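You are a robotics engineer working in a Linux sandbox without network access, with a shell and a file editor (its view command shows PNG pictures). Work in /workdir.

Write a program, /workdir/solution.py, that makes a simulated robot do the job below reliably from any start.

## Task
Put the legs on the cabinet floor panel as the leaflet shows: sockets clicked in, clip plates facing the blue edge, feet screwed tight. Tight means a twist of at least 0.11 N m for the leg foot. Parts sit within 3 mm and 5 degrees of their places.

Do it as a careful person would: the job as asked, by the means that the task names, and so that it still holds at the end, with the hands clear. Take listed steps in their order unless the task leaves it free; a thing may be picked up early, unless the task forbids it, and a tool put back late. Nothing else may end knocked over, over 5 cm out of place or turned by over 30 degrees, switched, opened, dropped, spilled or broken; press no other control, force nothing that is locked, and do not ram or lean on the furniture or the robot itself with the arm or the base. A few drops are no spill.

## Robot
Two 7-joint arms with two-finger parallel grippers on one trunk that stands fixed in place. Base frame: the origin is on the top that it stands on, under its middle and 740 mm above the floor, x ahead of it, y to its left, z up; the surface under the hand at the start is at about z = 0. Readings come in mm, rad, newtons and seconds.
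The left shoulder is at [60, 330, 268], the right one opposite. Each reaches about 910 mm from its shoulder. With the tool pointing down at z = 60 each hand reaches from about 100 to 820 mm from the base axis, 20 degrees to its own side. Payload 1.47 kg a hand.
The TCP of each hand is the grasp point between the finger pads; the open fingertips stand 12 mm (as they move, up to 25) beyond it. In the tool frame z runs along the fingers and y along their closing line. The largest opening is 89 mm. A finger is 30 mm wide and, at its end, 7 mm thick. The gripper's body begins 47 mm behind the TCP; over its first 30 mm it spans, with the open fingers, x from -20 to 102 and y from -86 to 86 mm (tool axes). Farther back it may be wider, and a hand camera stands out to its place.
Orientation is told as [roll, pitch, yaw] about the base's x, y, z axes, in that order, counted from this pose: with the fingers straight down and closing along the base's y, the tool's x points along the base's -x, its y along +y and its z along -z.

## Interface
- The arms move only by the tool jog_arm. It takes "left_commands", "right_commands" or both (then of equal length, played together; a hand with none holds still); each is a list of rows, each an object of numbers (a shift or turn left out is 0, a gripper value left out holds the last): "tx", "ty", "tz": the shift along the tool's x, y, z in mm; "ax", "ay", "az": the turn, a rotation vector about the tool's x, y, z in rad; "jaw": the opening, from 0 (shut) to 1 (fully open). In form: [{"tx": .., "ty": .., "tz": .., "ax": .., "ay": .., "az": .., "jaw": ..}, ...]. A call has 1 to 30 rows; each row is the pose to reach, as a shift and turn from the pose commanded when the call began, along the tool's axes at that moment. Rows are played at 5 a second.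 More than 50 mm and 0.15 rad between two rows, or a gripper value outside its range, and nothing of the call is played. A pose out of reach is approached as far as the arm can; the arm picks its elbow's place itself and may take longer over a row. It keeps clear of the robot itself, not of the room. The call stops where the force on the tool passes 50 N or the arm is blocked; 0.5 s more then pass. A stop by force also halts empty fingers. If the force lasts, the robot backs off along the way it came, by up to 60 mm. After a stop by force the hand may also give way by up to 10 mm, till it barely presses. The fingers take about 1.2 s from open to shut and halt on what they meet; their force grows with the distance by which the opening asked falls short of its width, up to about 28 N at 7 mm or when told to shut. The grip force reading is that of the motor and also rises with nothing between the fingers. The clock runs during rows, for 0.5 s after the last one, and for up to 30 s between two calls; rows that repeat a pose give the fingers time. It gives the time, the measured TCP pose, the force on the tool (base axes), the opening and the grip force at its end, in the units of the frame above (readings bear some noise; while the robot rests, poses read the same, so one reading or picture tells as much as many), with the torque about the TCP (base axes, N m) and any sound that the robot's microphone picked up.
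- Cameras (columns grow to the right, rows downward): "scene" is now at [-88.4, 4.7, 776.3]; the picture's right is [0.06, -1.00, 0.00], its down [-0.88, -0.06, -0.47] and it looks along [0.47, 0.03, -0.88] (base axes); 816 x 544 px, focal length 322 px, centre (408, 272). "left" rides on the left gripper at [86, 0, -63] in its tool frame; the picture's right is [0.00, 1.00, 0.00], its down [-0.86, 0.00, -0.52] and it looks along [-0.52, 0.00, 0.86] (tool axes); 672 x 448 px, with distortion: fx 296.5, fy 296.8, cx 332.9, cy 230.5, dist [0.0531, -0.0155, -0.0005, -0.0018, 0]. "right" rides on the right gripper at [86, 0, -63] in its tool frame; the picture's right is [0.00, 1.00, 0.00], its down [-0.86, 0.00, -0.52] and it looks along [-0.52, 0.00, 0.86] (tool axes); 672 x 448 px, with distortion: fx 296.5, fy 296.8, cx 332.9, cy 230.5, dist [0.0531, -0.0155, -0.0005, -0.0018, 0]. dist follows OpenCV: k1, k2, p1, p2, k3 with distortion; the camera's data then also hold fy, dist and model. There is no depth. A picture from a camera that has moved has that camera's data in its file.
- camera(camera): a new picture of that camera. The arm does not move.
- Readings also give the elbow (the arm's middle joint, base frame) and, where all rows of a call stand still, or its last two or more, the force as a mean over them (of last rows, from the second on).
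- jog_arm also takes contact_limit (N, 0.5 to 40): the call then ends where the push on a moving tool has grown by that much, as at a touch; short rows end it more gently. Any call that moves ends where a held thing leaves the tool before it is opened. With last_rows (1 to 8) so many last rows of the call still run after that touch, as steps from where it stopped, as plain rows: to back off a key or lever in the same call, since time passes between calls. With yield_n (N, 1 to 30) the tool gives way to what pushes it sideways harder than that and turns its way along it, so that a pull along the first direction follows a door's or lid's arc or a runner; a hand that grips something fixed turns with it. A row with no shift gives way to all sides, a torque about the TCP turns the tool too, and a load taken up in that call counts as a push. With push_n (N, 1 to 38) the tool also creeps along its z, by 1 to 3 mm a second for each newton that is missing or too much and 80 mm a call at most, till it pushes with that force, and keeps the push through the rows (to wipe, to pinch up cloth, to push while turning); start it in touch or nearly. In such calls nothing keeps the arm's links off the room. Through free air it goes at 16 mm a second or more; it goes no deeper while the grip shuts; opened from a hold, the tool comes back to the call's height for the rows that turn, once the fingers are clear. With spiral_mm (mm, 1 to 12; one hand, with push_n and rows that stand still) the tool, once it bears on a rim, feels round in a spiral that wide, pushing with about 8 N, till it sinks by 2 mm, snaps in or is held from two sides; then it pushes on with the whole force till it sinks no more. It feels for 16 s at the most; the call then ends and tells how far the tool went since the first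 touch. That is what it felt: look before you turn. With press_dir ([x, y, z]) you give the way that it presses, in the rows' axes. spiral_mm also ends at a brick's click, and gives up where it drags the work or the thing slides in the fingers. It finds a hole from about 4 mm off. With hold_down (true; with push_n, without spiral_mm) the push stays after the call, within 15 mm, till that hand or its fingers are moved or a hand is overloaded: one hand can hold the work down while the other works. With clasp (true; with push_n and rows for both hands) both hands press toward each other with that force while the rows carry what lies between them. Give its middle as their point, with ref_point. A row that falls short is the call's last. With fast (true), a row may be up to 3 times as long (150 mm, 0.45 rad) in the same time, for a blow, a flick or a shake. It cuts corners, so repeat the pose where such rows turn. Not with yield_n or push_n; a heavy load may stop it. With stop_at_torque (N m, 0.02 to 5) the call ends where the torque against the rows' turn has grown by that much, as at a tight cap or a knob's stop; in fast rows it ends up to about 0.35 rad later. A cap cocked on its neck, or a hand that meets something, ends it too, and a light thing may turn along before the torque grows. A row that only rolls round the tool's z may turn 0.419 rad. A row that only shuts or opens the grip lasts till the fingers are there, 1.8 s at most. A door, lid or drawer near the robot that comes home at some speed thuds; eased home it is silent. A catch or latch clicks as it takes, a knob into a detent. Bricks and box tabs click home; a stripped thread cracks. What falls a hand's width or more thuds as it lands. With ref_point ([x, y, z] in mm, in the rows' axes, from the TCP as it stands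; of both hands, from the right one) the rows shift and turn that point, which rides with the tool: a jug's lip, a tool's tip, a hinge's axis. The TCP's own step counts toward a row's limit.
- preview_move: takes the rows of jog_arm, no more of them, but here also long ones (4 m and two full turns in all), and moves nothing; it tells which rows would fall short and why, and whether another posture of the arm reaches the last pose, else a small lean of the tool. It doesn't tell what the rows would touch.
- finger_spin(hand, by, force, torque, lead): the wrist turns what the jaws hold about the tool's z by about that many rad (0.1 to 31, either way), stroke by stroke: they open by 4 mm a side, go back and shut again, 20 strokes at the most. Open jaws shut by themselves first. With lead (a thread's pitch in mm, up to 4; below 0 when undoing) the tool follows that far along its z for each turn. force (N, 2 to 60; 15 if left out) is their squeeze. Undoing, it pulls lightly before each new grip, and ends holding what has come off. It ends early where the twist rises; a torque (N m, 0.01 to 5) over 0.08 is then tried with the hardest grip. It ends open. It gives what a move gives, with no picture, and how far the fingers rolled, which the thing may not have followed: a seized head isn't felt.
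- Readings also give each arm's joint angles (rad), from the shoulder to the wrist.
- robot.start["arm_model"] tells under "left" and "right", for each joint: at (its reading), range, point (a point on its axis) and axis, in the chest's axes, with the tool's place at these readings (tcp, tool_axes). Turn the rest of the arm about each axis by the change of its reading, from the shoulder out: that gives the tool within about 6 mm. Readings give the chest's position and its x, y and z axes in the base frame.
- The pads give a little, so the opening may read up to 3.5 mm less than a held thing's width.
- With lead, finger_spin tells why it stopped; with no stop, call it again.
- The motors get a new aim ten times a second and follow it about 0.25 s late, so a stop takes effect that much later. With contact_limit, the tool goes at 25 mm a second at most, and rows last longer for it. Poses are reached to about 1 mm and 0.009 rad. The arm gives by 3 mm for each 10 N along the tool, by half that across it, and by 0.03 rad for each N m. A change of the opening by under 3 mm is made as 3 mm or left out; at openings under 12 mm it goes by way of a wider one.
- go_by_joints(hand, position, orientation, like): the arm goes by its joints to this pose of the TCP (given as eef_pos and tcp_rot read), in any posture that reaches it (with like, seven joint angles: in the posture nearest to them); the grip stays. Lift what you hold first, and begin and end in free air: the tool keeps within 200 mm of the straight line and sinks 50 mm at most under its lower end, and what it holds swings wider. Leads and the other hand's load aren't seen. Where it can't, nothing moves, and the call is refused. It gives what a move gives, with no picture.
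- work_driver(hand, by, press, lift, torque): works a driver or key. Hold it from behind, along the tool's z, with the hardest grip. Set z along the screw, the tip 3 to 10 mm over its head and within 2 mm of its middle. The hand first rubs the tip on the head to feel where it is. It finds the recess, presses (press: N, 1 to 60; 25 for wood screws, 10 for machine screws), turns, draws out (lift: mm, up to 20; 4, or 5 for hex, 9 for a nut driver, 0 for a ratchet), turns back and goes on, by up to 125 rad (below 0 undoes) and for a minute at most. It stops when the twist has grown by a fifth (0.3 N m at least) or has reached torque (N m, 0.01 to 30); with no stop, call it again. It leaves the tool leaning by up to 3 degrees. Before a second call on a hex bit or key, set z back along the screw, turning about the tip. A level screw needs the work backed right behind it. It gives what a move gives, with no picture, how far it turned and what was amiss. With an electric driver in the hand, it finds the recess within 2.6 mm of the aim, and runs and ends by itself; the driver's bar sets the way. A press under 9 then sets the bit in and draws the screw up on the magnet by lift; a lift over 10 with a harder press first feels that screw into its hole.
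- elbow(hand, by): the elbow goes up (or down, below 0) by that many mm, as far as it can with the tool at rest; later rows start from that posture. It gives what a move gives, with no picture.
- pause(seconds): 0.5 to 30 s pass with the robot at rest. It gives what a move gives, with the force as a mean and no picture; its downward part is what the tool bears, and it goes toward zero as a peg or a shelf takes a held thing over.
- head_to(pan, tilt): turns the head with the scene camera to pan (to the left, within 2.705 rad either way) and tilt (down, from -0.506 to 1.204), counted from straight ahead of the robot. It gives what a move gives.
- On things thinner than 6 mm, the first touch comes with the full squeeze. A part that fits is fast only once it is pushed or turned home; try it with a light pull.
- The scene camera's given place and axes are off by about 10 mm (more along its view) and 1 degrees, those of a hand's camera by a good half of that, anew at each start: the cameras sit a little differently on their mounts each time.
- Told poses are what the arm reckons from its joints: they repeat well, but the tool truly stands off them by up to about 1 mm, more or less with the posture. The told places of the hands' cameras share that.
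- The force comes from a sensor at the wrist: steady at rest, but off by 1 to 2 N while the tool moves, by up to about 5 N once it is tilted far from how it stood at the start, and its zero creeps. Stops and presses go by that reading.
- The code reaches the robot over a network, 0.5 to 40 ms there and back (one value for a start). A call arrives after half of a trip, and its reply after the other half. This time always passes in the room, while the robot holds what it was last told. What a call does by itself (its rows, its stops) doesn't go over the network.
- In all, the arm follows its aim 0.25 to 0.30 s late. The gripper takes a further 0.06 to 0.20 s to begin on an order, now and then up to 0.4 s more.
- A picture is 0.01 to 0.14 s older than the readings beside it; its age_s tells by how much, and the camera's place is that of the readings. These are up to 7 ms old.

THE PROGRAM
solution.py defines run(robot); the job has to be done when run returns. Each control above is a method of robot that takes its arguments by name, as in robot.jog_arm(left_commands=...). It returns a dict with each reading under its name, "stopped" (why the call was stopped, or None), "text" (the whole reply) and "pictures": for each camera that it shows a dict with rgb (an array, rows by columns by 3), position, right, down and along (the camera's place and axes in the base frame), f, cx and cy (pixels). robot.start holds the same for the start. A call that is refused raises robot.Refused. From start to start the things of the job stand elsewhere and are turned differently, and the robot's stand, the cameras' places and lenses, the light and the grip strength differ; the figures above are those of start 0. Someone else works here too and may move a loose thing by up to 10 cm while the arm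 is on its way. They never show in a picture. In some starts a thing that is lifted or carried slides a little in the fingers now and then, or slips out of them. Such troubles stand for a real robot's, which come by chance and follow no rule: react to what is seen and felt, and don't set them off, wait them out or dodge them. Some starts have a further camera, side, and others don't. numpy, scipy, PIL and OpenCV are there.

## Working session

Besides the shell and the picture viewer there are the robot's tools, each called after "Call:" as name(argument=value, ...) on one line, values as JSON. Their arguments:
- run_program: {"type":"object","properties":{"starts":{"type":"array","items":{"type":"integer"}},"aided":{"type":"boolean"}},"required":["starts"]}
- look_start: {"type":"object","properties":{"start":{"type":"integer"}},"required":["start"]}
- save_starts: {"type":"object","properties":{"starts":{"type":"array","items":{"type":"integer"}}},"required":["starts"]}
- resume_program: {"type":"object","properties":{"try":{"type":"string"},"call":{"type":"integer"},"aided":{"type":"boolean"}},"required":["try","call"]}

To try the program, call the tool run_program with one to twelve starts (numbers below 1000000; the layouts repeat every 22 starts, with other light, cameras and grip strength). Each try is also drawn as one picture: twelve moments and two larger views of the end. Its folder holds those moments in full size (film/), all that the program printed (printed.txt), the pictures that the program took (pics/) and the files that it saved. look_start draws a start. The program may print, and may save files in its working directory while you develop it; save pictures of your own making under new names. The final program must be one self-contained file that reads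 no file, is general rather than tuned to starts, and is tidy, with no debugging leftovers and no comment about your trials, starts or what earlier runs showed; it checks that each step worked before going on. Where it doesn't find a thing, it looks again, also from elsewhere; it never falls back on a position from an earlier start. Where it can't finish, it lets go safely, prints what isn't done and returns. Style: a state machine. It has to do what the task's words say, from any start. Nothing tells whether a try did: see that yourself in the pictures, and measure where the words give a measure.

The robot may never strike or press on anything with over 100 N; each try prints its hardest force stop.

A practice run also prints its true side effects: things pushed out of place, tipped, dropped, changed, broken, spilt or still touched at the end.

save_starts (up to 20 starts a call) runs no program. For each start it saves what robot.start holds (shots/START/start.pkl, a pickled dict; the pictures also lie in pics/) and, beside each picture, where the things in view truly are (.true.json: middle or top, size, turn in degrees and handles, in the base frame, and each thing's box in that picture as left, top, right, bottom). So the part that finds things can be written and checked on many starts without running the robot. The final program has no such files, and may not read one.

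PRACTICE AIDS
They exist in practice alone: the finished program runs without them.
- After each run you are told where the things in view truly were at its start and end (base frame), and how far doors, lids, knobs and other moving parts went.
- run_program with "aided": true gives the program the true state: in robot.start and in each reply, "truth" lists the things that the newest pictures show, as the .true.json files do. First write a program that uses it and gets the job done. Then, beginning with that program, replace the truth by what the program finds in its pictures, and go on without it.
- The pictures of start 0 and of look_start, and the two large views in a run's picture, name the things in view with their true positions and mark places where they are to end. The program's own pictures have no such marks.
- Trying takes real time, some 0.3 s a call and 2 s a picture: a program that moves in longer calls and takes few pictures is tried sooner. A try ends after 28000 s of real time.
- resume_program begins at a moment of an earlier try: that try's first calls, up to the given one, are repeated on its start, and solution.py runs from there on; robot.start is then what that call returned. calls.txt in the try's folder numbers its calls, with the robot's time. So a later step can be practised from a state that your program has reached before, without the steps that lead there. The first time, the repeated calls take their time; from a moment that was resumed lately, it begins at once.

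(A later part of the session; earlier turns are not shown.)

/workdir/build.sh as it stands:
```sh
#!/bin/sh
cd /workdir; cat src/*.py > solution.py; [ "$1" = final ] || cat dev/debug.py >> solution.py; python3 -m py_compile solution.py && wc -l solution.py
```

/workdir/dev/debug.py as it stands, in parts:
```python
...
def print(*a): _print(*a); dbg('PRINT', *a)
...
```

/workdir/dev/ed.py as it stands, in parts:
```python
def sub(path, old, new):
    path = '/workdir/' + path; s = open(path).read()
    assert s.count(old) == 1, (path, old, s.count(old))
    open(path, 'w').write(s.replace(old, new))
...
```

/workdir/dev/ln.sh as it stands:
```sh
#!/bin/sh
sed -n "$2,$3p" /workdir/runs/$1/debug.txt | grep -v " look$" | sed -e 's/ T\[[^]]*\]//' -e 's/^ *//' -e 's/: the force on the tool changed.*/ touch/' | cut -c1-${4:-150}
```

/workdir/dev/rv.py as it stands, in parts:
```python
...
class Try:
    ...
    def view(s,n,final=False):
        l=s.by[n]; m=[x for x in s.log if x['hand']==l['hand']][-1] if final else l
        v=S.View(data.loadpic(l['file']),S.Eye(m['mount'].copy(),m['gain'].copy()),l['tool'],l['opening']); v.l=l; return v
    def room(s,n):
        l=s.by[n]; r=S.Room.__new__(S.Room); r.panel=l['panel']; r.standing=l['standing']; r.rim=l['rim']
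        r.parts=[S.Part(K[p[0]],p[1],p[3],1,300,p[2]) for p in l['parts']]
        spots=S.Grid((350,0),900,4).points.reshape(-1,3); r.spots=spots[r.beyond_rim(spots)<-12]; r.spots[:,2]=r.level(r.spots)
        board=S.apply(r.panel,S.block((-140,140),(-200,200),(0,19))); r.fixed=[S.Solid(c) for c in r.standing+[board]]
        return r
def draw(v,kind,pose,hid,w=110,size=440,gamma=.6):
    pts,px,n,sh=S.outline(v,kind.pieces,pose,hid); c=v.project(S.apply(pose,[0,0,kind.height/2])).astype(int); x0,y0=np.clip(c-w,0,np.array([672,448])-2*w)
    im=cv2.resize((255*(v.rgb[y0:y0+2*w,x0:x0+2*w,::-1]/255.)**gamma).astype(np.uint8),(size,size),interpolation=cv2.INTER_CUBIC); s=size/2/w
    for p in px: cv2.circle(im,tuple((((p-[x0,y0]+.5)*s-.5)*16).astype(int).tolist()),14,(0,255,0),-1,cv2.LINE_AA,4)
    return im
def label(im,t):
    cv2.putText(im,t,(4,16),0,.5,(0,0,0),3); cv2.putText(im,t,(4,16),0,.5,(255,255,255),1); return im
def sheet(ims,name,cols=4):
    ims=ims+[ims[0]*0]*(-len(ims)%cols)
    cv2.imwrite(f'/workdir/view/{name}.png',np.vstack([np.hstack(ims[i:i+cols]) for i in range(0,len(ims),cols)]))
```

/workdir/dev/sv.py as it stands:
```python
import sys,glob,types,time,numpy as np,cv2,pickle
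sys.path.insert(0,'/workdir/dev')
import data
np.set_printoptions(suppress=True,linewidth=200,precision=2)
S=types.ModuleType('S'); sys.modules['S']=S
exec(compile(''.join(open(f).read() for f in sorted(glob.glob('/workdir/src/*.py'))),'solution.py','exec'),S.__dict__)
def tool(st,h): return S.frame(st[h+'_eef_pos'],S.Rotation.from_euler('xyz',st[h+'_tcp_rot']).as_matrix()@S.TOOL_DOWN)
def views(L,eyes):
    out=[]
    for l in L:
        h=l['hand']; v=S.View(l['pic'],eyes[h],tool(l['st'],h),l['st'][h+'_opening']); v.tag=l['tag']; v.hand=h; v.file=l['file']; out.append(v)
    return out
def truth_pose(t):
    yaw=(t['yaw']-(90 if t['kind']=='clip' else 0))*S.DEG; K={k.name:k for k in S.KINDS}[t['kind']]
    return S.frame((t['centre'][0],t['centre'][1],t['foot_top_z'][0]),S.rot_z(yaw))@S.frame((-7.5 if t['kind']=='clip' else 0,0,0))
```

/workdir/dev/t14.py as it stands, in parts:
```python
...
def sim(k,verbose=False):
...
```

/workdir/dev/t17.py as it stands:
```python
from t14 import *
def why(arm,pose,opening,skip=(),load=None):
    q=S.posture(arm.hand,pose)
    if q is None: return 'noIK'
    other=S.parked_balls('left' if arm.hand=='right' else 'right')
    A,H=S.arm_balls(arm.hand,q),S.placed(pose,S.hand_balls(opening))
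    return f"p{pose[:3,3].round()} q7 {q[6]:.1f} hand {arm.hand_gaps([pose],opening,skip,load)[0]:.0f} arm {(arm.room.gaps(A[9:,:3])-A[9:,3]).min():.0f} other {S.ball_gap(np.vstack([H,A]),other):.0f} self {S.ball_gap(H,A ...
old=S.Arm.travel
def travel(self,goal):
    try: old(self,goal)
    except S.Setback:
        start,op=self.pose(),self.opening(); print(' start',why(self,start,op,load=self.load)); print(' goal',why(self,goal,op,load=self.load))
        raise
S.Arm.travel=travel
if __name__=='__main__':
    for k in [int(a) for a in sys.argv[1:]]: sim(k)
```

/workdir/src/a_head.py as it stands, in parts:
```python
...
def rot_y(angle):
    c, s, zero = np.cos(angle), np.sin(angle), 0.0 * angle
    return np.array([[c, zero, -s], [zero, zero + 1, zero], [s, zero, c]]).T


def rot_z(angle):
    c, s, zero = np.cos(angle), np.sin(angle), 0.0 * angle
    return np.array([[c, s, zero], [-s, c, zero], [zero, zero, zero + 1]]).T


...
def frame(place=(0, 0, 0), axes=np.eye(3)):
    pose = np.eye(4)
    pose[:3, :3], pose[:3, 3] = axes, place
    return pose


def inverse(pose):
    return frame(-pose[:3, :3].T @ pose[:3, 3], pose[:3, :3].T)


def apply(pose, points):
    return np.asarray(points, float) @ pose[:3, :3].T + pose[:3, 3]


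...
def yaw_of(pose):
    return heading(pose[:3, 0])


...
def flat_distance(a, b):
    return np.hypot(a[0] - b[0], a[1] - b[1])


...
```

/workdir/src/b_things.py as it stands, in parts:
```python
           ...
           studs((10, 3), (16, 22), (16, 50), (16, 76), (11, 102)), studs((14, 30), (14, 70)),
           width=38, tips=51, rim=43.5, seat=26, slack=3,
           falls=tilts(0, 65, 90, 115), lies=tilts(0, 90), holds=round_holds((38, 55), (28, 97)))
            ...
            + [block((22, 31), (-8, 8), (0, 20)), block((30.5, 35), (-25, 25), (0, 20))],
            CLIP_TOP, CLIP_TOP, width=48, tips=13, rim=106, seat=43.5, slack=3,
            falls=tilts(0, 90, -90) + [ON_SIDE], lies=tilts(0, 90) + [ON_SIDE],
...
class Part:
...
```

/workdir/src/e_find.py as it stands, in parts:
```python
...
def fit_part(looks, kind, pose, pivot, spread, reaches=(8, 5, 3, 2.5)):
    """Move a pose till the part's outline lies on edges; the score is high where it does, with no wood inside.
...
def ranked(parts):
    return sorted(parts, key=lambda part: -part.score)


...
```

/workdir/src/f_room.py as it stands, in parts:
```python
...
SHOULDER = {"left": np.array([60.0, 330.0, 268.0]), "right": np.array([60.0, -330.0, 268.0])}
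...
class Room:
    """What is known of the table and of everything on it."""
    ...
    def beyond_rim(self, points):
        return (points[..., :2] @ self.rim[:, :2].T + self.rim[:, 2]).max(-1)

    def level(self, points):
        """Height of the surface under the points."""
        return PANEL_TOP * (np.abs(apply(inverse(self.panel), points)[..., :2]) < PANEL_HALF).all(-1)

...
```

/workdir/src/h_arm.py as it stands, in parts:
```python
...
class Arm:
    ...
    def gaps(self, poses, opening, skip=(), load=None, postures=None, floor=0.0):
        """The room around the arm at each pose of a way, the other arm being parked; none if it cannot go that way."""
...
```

```bash
cd /workdir; dev/ln.sh 036_start116 553 566 170; dev/ln.sh 036_start116 597 609 170; echo ....; dev/ln.sh 036_start116 705 768 170; cat dev/rv.py
```

```text
PRINT Setback: the leg did not go in
== recover cpu56
joints right [0.328, -0.016, 0.068, 2.389, -0.005, 0.77, -1.037]
416 t674 r jog6  [444.6 -169.2 212.5] [0.0 -0.3 -97.8] F[-0.1 0.0 0.0] op37.2  
== aim cpu56
417 t675 r jog1 cont8 [444.5 -171.1 193.2] [0.0 0.2 -101.2] F[0.0 0.0 0.2] op37.2  
load leg s0.95 in tool [1.49, 0.33, 75.22] ax[-0.2, -0.1] yaw122.5 moved [-0.4, -0.1, -0.3] [0.0, 0.1, 89.4]
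panel [0.21, 0.11, 0.01] 0.02
fitted socket 3 s1.00 off [-0.1, -0.0, -0.2] [0.0, -0.1, 0.9]
== insert cpu57
419 t679 r jog3 cont8 [443.8 -171.7 122.1] [0.0 -0.3 -100.2] F[-0.1 -0.2 0.1] op37.2  
420 t680 r jog2  [445.0 -170.6 122.8] [0.0 -0.3 -100.2] F[0.0 0.0 0.2] op37.2  
421 t681 r jog2  [443.9 -170.5 122.7] [0.0 -0.3 -100.2] F[0.1 -0.1 0.2] op37.2  
PRINT Setback: the leg did not go in
== recover cpu57
joints right [0.309, -0.017, 0.086, 2.393, 0.0, 0.77, -1.005]
452 t732 r jog6  [443.2 -169.5 211.2] [-0.2 -0.2 -99.8] F[0.0 0.1 -0.3] op37.2  
== aim cpu57
== put_down cpu57
453 t735 r go_  [358.8 -30.6 194.0] [0.0 0.1 -132.2] F[0.1 0.2 0.4] op0.0 stopped (right hand): the held thing left the tool; the commanded pose is now the measured one t
PRINT Setback: the leg slipped out of the fingers
== recover cpu57
joints right [0.766, -0.117, 0.021, 2.272, 0.003, 0.984, -0.051]
454 t736 r jog4  [358.1 -31.1 240.4] [0.0 0.1 -132.2] F[0.0 0.1 0.1] op0.0  
455 t738 r jog1  [358.9 -31.1 240.1] [0.0 0.1 -132.1] F[-0.1 0.1 0.1] op88.8  
== search cpu58
....
load leg s0.91 in tool [-38.86, -1.07, 44.54] ax[49.3, 0.3] yaw-105.0 moved [0.4, -0.2, 0.1] [-0.3, 0.1, 33.9]
534 t864 r jog9 cont8 [364.7 -47.8 100.3] [0.4 59.6 -72.5] F[0.2 -0.2 -0.1] op37.2  
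535 t865 r jog5 cont4 [365.2 -48.2 81.8] [0.4 59.6 -72.6] F[-0.3 0.2 0.1] op37.2  
536 t868 r jog14 cont2.5 [365.4 -48.1 76.3] [0.5 59.6 -72.5] F[0.2 -0.1 0.5] op37.2 stopped in row 9 (right hand) touch
537 t869 r jog1  [365.4 -48.1 76.3] [0.5 59.6 -72.5] F[0.1 0.1 0.4] op49.1  
538 t870 r jog4  [390.0 -131.5 127.2] [0.9 59.5 -72.4] F[0.0 0.1 0.4] op49.1  
== choose cpu78
loose [('f', 367.0, 455.0, 0.9), ('c', 134.0, 257.0, 0.9), ('f', 269.0, 192.0, 0.8), ('f', 248.0, -287.0, 0.9), ('c', 256.0, -364.0, 0.9), ('f', 290.0, -471.0, 0.9), ('l'
== pick cpu78 right leg [359.7, -30.3, 19.0] hole 3 lean 0 room 17 op 52
539 t872 r jog1  [390.0 -131.3 126.9] [0.8 59.5 -72.4] F[0.0 0.2 0.2] op52.4  
PRINT Setback: the right arm has no free way
== recover cpu78
joints right [-0.138, 0.133, 0.18, 2.436, 1.056, 1.239, -2.553]
540 t873 r jog1  [390.0 -131.2 126.9] [0.8 59.5 -72.4] F[-0.1 0.2 0.2] op64.4  
541 t875 r jog6  [389.9 -131.4 217.2] [0.8 59.4 -72.5] F[0.3 -0.1 -0.2] op64.4  
542 t876 r jog1  [390.3 -131.4 217.3] [0.8 59.5 -72.4] F[0.0 0.1 0.1] op88.8  
== choose cpu78
loose [('f', 367.0, 455.0, 0.9), ('c', 134.0, 257.0, 0.9), ('f', 269.0, 192.0, 0.8), ('f', 248.0, -287.0, 0.9), ('c', 256.0, -364.0, 0.9), ('f', 290.0, -471.0, 0.9), ('l'
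== inspect cpu78
543 t877 r jog1  [390.3 -131.4 217.3] [0.8 59.5 -72.4] F[0.1 0.1 0.0] op88.8  
544 t880 r go_  [376.5 1.8 206.9] [0.0 -14.7 -118.4] F[0.1 0.1 -0.2] op88.8  
546 t881 r jog1  [377.0 1.7 206.9] [0.0 -14.8 -118.5] F[0.1 0.5 -0.1] op88.8  
547 t883 r go_  [391.2 -47.7 206.9] [0.0 -15.1 151.4] F[0.1 0.6 -0.2] op88.8  
549 t884 r jog1  [391.1 -47.5 206.8] [0.0 -15.1 151.6] F[0.0 0.6 -0.2] op88.8  
550 t885 r jog1  [391.0 -47.8 231.6] [0.0 -15.0 151.6] F[0.0 0.4 -0.1] op88.8  
551 t889 r go_  [327.9 -13.0 232.4] [0.2 -15.0 -28.6] F[0.0 0.2 0.0] op88.8  
552 t890 r jog2 cont8 [327.7 -13.4 206.1] [0.1 -15.0 -28.7] F[0.1 0.4 0.0] op88.8  
== choose cpu83
loose [('f', 367.0, 455.0, 0.9), ('c', 134.0, 257.0, 0.9), ('f', 269.0, 192.0, 0.8), ('f', 248.0, -287.0, 0.9), ('c', 256.0, -364.0, 0.9), ('f', 290.0, -471.0, 0.9), ('l'
== pick cpu83 right leg [359.9, -29.9, 18.3] hole 3 lean 0 room 17 op 52
554 t896 r jog1  [327.7 -13.3 206.0] [-0.4 -15.2 -28.6] F[0.0 0.1 -0.1] op52.0  
555 t899 r go_  [359.9 -30.0 248.5] [0.0 0.1 -144.8] F[-0.2 0.4 -0.3] op52.0  
556 t902 r jog3 cont8 [359.3 -29.9 193.1] [0.0 0.1 -144.7] F[0.0 0.5 -0.2] op52.0  
558 t904 r jog2 cont8 [359.9 -30.1 155.6] [0.0 -0.1 -145.2] F[0.1 0.3 0.0] op52.0  
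560 t905 r jog1  [359.9 -30.1 155.4] [0.0 -0.1 -144.7] F[0.1 0.3 -0.2] op52.0  
561 t909 r jog16 cont6 [360.2 -29.9 93.1] [0.0 -0.1 -144.7] F[-0.3 -0.1 0.5] op52.0  
562 t910 r jog1  [360.1 -30.0 93.2] [0.0 -0.1 -144.7] F[-0.4 -0.2 0.7] op37.6  
563 t912 r jog5  [359.4 -30.5 193.3] [0.0 -0.1 -144.7] F[-0.1 0.1 -0.6] op37.6  
load leg s0.86 in tool [0.01, 0.45, 74.79] ax[-0.1, 0.0] yaw49.2 moved [0.5, -0.1, 0.1] [-0.0, 0.0, 1.0]
== aim cpu84
565 t913 r jog3  [359.7 -30.2 248.1] [0.0 -0.1 -144.7] F[-0.1 0.1 -0.6] op37.6  
566 t916 r go_  [444.6 -170.6 193.4] [-0.1 0.0 -84.1] F[-0.2 0.2 -0.3] op37.6  
load leg s0.93 in tool [0.03, -0.3, 74.64] ax[0.0, 0.0] yaw49.2 moved [-0.6, 0.5, 0.2] [-0.1, 0.1, 0.0]
panel [-0.23, -0.11, 0.05] 0.03
fitted socket 3 s1.00 off [-0.0, -0.1, -0.2] [0.1, -0.0, 0.9]
== insert cpu84
568 t919 r jog3 cont8 [444.9 -169.9 121.8] [0.3 -0.1 -83.1] F[-0.3 -0.1 -0.6] op37.6  
569 t920 r jog2  [443.4 -170.0 122.2] [0.3 -0.1 -83.1] F[-0.3 -0.2 -0.3] op37.6  
570 t921 r jog2  [444.8 -170.3 122.1] [0.3 -0.1 -83.1] F[0.0 0.1 -0.5] op37.6  
571 t926 r jog24 cont8 [444.8 -170.2 100.3] [0.1 -0.1 -83.1] F[-0.7 0.0 3.3] op37.6  
== let_go cpu84
572 t928 r jog1  [444.6 -169.9 98.8] [0.1 -0.1 -83.1] F[-0.2 0.1 0.9] op47.6  
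573 t929 r jog4  [443.9 -170.8 188.6] [0.2 -0.1 -83.1] F[-0.2 0.0 0.5] op47.6  
== check cpu84
panel [0.08, -0.05, 0.04] 0.02
fitted leg 3 s0.88 off [-0.0, -0.0, 0.1] [0.0, -0.0, 0.0]
"""Rebuild the views of a try from views.pkl and pics/."""
from sv import *
K={k.name:k for k in S.KINDS}
def run_dir(tag): return glob.glob(f'/workdir/runs/{tag}')[0]
class Try:
    def __init__(s,tag):
        s.d=run_dir(tag); s.log=pickle.load(open(s.d+'/views.pkl','rb'))
        fs=[f for f in sorted(glob.glob(s.d+'/pics/*.png'),key=lambda f:int(f.split('/')[-1].split('_')[0])) if '/000_' not in f and 'scene' not in f]
        assert len(fs)==len(s.log),(len(fs),len(s.log))
        for f,l in zip(fs,s.log): l['file']=f
        s.by={l['n']:l for l in s.log}
    def view(s,n,final=False):
        l=s.by[n]; m=[x for x in s.log if x['hand']==l['hand']][-1] if final else l
        v=S.View(data.loadpic(l['file']),S.Eye(m['mount'].copy(),m['gain'].copy()),l['tool'],l['opening']); v.l=l; return v
    def room(s,n):
        l=s.by[n]; r=S.Room.__new__(S.Room); r.panel=l['panel']; r.standing=l['standing']; r.rim=l['rim']
        r.parts=[S.Part(K[p[0]],p[1],p[3],1,300,p[2]) for p in l['parts']]
        spots=S.Grid((350,0),900,4).points.reshape(-1,3); r.spots=spots[r.beyond_rim(spots)<-12]; r.spots[:,2]=r.level(r.spots)
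        board=S.apply(r.panel,S.block((-140,140),(-200,200),(0,19))); r.fixed=[S.Solid(c) for c in r.standing+[board]]
        return r
def draw(v,kind,pose,hid,w=110,size=440,gamma=.6):
    pts,px,n,sh=S.outline(v,kind.pieces,pose,hid); c=v.project(S.apply(pose,[0,0,kind.height/2])).astype(int); x0,y0=np.clip(c-w,0,np.array([672,448])-2*w)
    im=cv2.resize((255*(v.rgb[y0:y0+2*w,x0:x0+2*w,::-1]/255.)**gamma).astype(np.uint8),(size,size),interpolation=cv2.INTER_CUBIC); s=size/2/w
    for p in px: cv2.circle(im,tuple((((p-[x0,y0]+.5)*s-.5)*16).astype(int).tolist()),14,(0,255,0),-1,cv2.LINE_AA,4)
    return im
def label(im,t):
    cv2.putText(im,t,(4,16),0,.5,(0,0,0),3); cv2.putText(im,t,(4,16),0,.5,(255,255,255),1); return im
def sheet(ims,name,cols=4):
    ims=ims+[ims[0]*0]*(-len(ims)%cols)
    cv2.imwrite(f'/workdir/view/{name}.png',np.vstack([np.hstack(ims[i:i+cols]) for i in range(0,len(ims),cols)]))
```

```bash
cd /workdir/dev; cat > t88.py <<'E'
from rv import *
T=Try('036_start116'); ims=[]
for n in (351,354,388,418):
    v=T.view(n); kind=S.LEG; lp=v.l['load'][1]; pose=v.tool@lp; looks=[(v,v.fingers)]
    pivot=v.tool@S.frame((0,0,14),S.rot_y(np.arctan2(lp[0,2],lp[2,2])))
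    spun=[pose@S.frame(axes=S.rot_z(s*S.DEG)) for s in range(0,90,18)]
    still=S.ranked(S.fit_part(looks,kind,g,pivot,(0.5,1,0.4,0,0.004,.3),(6,4,2.5,2.5)) for g in spun)[0]
    pose=pose@S.frame(axes=S.rot_z(S.yaw_of(S.inverse(pose)@still.pose)))
    slid=S.fit_part(looks,kind,pose,pivot,(0.5,1,5,0,0.008,.3),(16,8,4,2.5,2.5))
    moved=S.fit_part(looks,kind,pose,pivot,(3,1,4,0,0.08,.3),(24,16,8,4,2.5))
    for nm,f in (('still',still),('slid',slid),('moved',moved)): print(n,nm,round(f.score,3),(S.inverse(v.tool)@f.pose)[:3,3].round(2))
    for f in (still,slid): ims.append(label(draw(v,kind,f.pose,v.fingers,80,400),f'{n} {f.score:.2f}'))
sheet(ims,'a')
E
python3 t88.py; cd ..; grep -h "  fitted" runs/03[3-6]_start*/debug.txt | awk '{k=$2; gsub(/[\[\],]/,"",$8); z=$8+0; n[k]++; if(z>mx[k])mx[k]=z; if(z<mn[k])mn[k]=z; if(z>1.5)print} END{for(k in n)print k,n[k],mn[k],mx[k]}'
```

```text
351 still 0.918 [ 0.08  0.48 74.3 ]
351 slid 0.904 [ 0.22  0.49 73.99]
351 moved 0.965 [-0.28  0.57 74.47]
354 still 0.892 [ 1.19  0.4  74.72]
354 slid 0.901 [ 0.17  0.36 77.12]
354 moved 0.927 [ 0.29  0.41 76.78]
388 still 0.943 [ 1.11  0.26 74.95]
388 slid 0.97 [ 0.71  0.23 75.88]
388 moved 0.96 [-0.69  0.2  78.22]
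418 still 0.945 [ 1.49  0.33 75.22]
418 slid 0.966 [ 0.82  0.33 76.65]
418 moved 0.967 [-0.3   0.3  78.51]
fitted clip 0 s0.65 off [-1.3, 0.2, 2.4 [0.0, -0.4, -2.9]
fitted clip 0 s0.68 off [-1.0, -0.2, 1.9 [-0.1, -0.4, 0.4]
fitted socket 2 s0.13 off [-0.4, -0.2, 14.5 [0.1, -0.3, 21.0]
fitted socket 2 s0.27 off [-0.2, -0.3, 6.2 [0.3, -0.2, 39.6]
fitted foot 2 s0.96 off [0.1, -0.4, 8.9 [0.3, 0.1, -0.0]
fitted foot 2 s0.95 off [-0.0, -0.2, 8.9 [0.2, 0.0, 0.0]
fitted foot 2 s0.96 off [0.1, -0.4, 9.1 [0.3, 0.1, 0.0]
fitted foot 2 s0.95 off [0.0, -0.4, 9.0 [0.4, 0.1, 0.0]
fitted clip 1 s0.79 off [-1.3, -0.7, 1.7 [0.1, -0.3, 3.7]
fitted clip 1 s0.82 off [-0.8, -0.2, 1.7 [-0.0, -0.1, -0.2]
fitted clip 0 s0.70 off [-2.0, 0.4, 1.7 [-0.2, -0.3, 2.7]
fitted clip 0 s0.71 off [-1.1, 0.3, 1.8 [-0.1, -0.3, -1.1]
fitted clip 1 s0.53 off [-0.9, -0.3, 1.6 [0.1, -0.4, -1.7]
clip 60 -1.7 2.4
socket 140 -1.4 14.5
leg 64 -1.2 1.4
foot 52 -1.4 9.1
```

View /workdir/view/a.png

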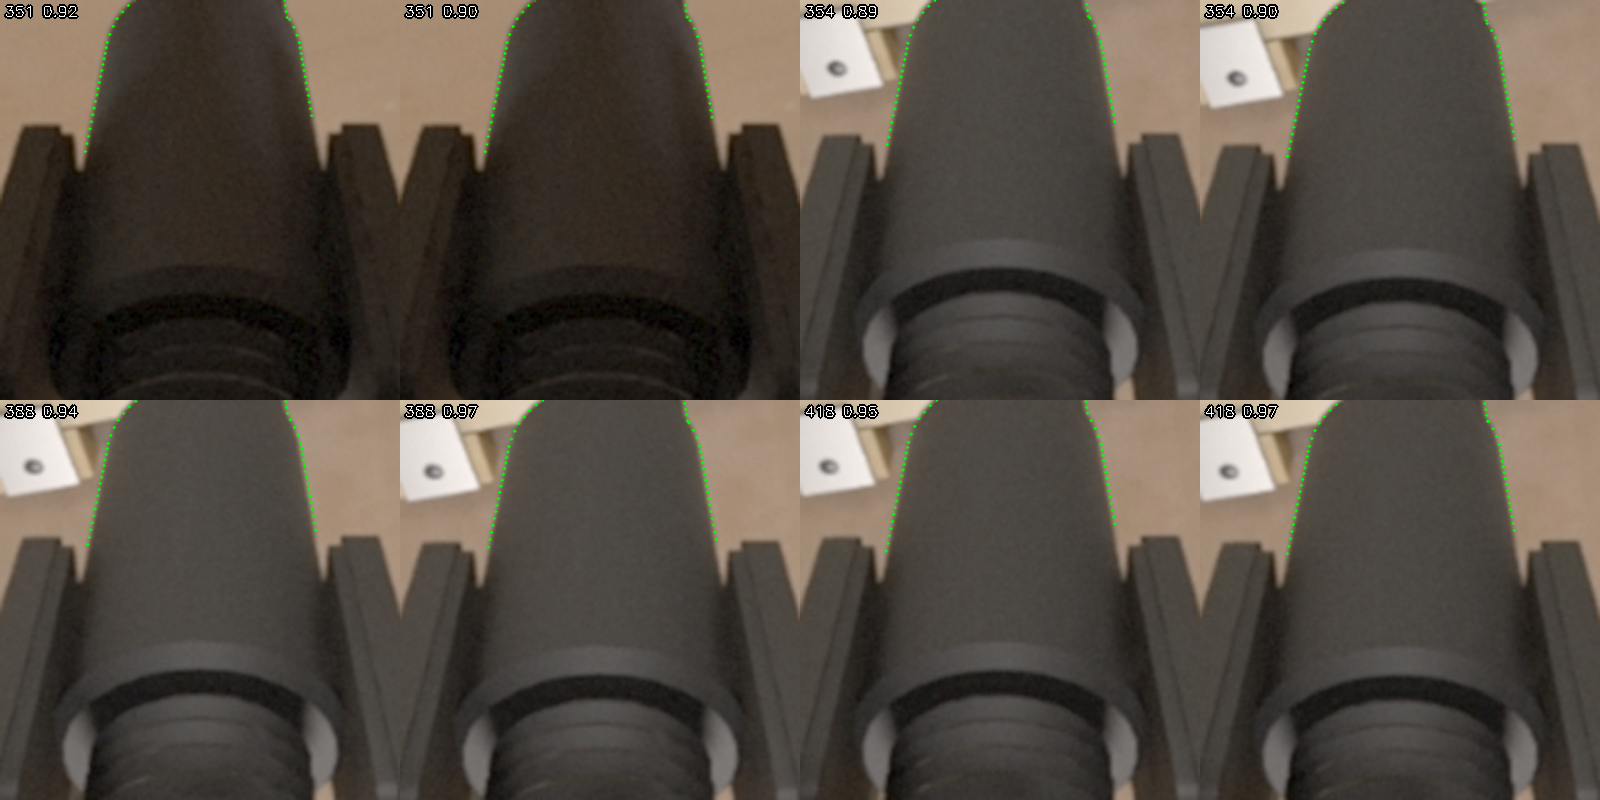

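```bash
cd /workdir/dev; python3 - <<'E'
from ed import *
sub('src/b_things.py', "rim=43.5, seat=26, slack=3,", "rim=43.5, seat=26, slack=10,")
sub('src/b_things.py', "rim=106, seat=43.5, slack=3,", "rim=106, seat=43.5, slack=10,")
E
cat t84.py; python3 - <<'E'
from t14 import *
for k,(P,lf,tb,T) in enumerate(W):
    print(k,P[:2,3].round(),round(S.yaw_of(P)/S.DEG),(S.inverse(P)@lf)[:2,3].round(),tb.min(0).round(),tb.max(0).round())
E
```

```text
from t14 import *
rows=[]
for k,(P,lf,tb,T) in enumerate(W):
    ps=[(t['kind'],np.array(t['centre'][:2])) for t in T if t['kind']!='leaflet']
    print(k,P[:2,3].round(),round(S.yaw_of(P)/S.DEG),len(ps),end=' | ')
    for kind,c in ps:
        loc=S.apply(S.inverse(P),np.r_[c,0])[:2]; e=np.abs(loc)-S.PANEL_HALF
        rows.append((kind,*c,*loc,np.linalg.norm(np.maximum(e,0)),min(S.flat_distance(c,s) for s in S.SHOULDER.values()),np.linalg.norm(c),min(np.linalg.norm(c-d) for _,d in ps if d is not c),S.Solid(S.apply(lf,S.LEAFLET)).gaps(np.r_[c,1][None])[0]))
print()
for kind in K:
    A=np.array([r[1:] for r in rows if r[0]==kind])
    for i,n in enumerate('x y lx ly edge base mast near leaf'.split()): print(kind,n,np.percentile(np.abs(A[:,i]) if n in('y','ly') else A[:,i],[0,3,10,25,50,75,90,100]).round())
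0 [360.  70.] 0 [245.  38.] [ -64. -528.] [728. 672.]
1 [359. -30.] 0 [265. -38.] [ -64. -642.] [728. 570.]
2 [310.  20.] 0 [249. -18.] [-118. -582.] [680. 618.]
3 [360.  71.] 0 [253.  26.] [ -64. -528.] [728. 666.]
4 [360. -30.] 0 [245. -26.] [ -70. -642.] [728. 570.]
5 [310. 119.] 0 [265.  10.] [-118. -480.] [680. 714.]
6 [360. -31.] 0 [253. -10.] [ -64. -648.] [728. 570.]
7 [360.  70.] 0 [257.  18.] [ -70. -528.] [728. 666.]
8 [360.  70.] 0 [253. -18.] [ -70. -528.] [728. 672.]
9 [311.  20.] 0 [261.  -2.] [-112. -582.] [680. 618.]
10 [361.  70.] 0 [269.  -2.] [ -64. -528.] [728. 666.]
11 [260. 169.] 0 [265. -38.] [-166. -432.] [626. 768.]
12 [310.  20.] 0 [269.  22.] [-118. -582.] [680. 618.]
13 [ 346. -120.] 45 [253.  -2.] [-387. -853.] [1053.  579.]
14 [311. 120.] 0 [253.  14.] [-118. -480.] [686. 720.]
15 [360. -30.] 0 [261. -70.] [ -64. -642.] [728. 570.]
16 [309. 121.] 0 [269. -46.] [-118. -480.] [686. 720.]
17 [360.  70.] 0 [245. -18.] [ -70. -528.] [728. 666.]
18 [260. 119.] 0 [249. -38.] [-166. -480.] [626. 714.]
19 [360.  70.] 0 [269.  -6.] [ -70. -528.] [728. 666.]
20 [360. -30.] 0 [273.   2.] [ -64. -642.] [728. 570.]
21 [360.  70.] 0 [261.  -2.] [ -70. -528.] [728. 672.]
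```

```bash
cd /workdir/dev; cat > t89.py <<'E'
"""Planner on random layouts: t89.py first last"""
import t14
from t17 import *
POOL=np.array([S.apply(S.inverse(P),np.r_[t['centre'][:2],0])[:2] for P,lf,tb,T in W for t in T if t['kind']!='leaflet'])
def layout(seed):
    rng=np.random.default_rng(seed); P,lf,tb,T=W[seed%22]; room=S.Room(P,lf,tb); parts=[]
    for kind in S.KINDS:
        for i in range(kind.count):
            while True:
                loc=POOL[rng.integers(len(POOL))]*(1,rng.choice([-1,1]))+rng.normal(0,30,2); c=S.apply(P,np.r_[loc,0])
                r=25 if kind is S.LEG else 32
                ds=[S.flat_distance(c,s) for s in S.SHOULDER.values()]
                if (min(ds)>100 and min(ds)<700 and np.linalg.norm(c)>95 and c[0]>-40 and room.beyond_rim(c)<-60 and room.level(c)==0
                    and min(s.gaps(c[None]+S.UP*10)[0] for s in room.fixed)>r and room.fixed[-2].gaps(c[None]+S.UP)[0]>52
                    and all(S.flat_distance(c,p.pose[:3,3])>72 for p in parts)): break
            parts.append(S.Part(kind,S.frame(c,S.rot_z(rng.uniform(0,6.28)))))
    return P,lf,tb,parts
def rsim(seed):
    P,lf,tb,parts=layout(seed); t14.truth_pose=lambda t:t['pose']
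    while len(W)<=seed: W.append(None)
    W[seed]=(P,lf,tb,[dict(kind=[n for n in K if K[n] is p.kind][0],pose=p.pose) for p in parts]); return sim(seed)
if __name__=='__main__':
    for s in range(int(sys.argv[1]),int(sys.argv[2])): rsim(s)
E
cd ..; ./build.sh; cd dev; (python3 t89.py 110 170 > /tmp/ra.txt 2>&1 &) ; (python3 t89.py 170 230 > /tmp/rb.txt 2>&1 &); sleep 45; cat /tmp/ra.txt /tmp/rb.txt | cut -c1-250
```

```text
2276 solution.py
110 lS0 lS2 lS1 rS~20w46 rS3 rL1 lL0 lL2 lL3 lC[lrlr]0 lC[lrlr]1 lF<180>0 lF<180>2 rF<180>1 lF~20w53 lF<180>3 review rows 406 fl 36 24s 
170 lS0/30 lS2 lS1 rS3 rL1 rL3 rL0/30 lL2 lC[lrl-]0/30 lC[lrlr]1 lF<180>0 lF<180>2 lF~20w53 lF<180>1 rF~20w53 rF<180>3 review rows 382 fl 34 24s 
```

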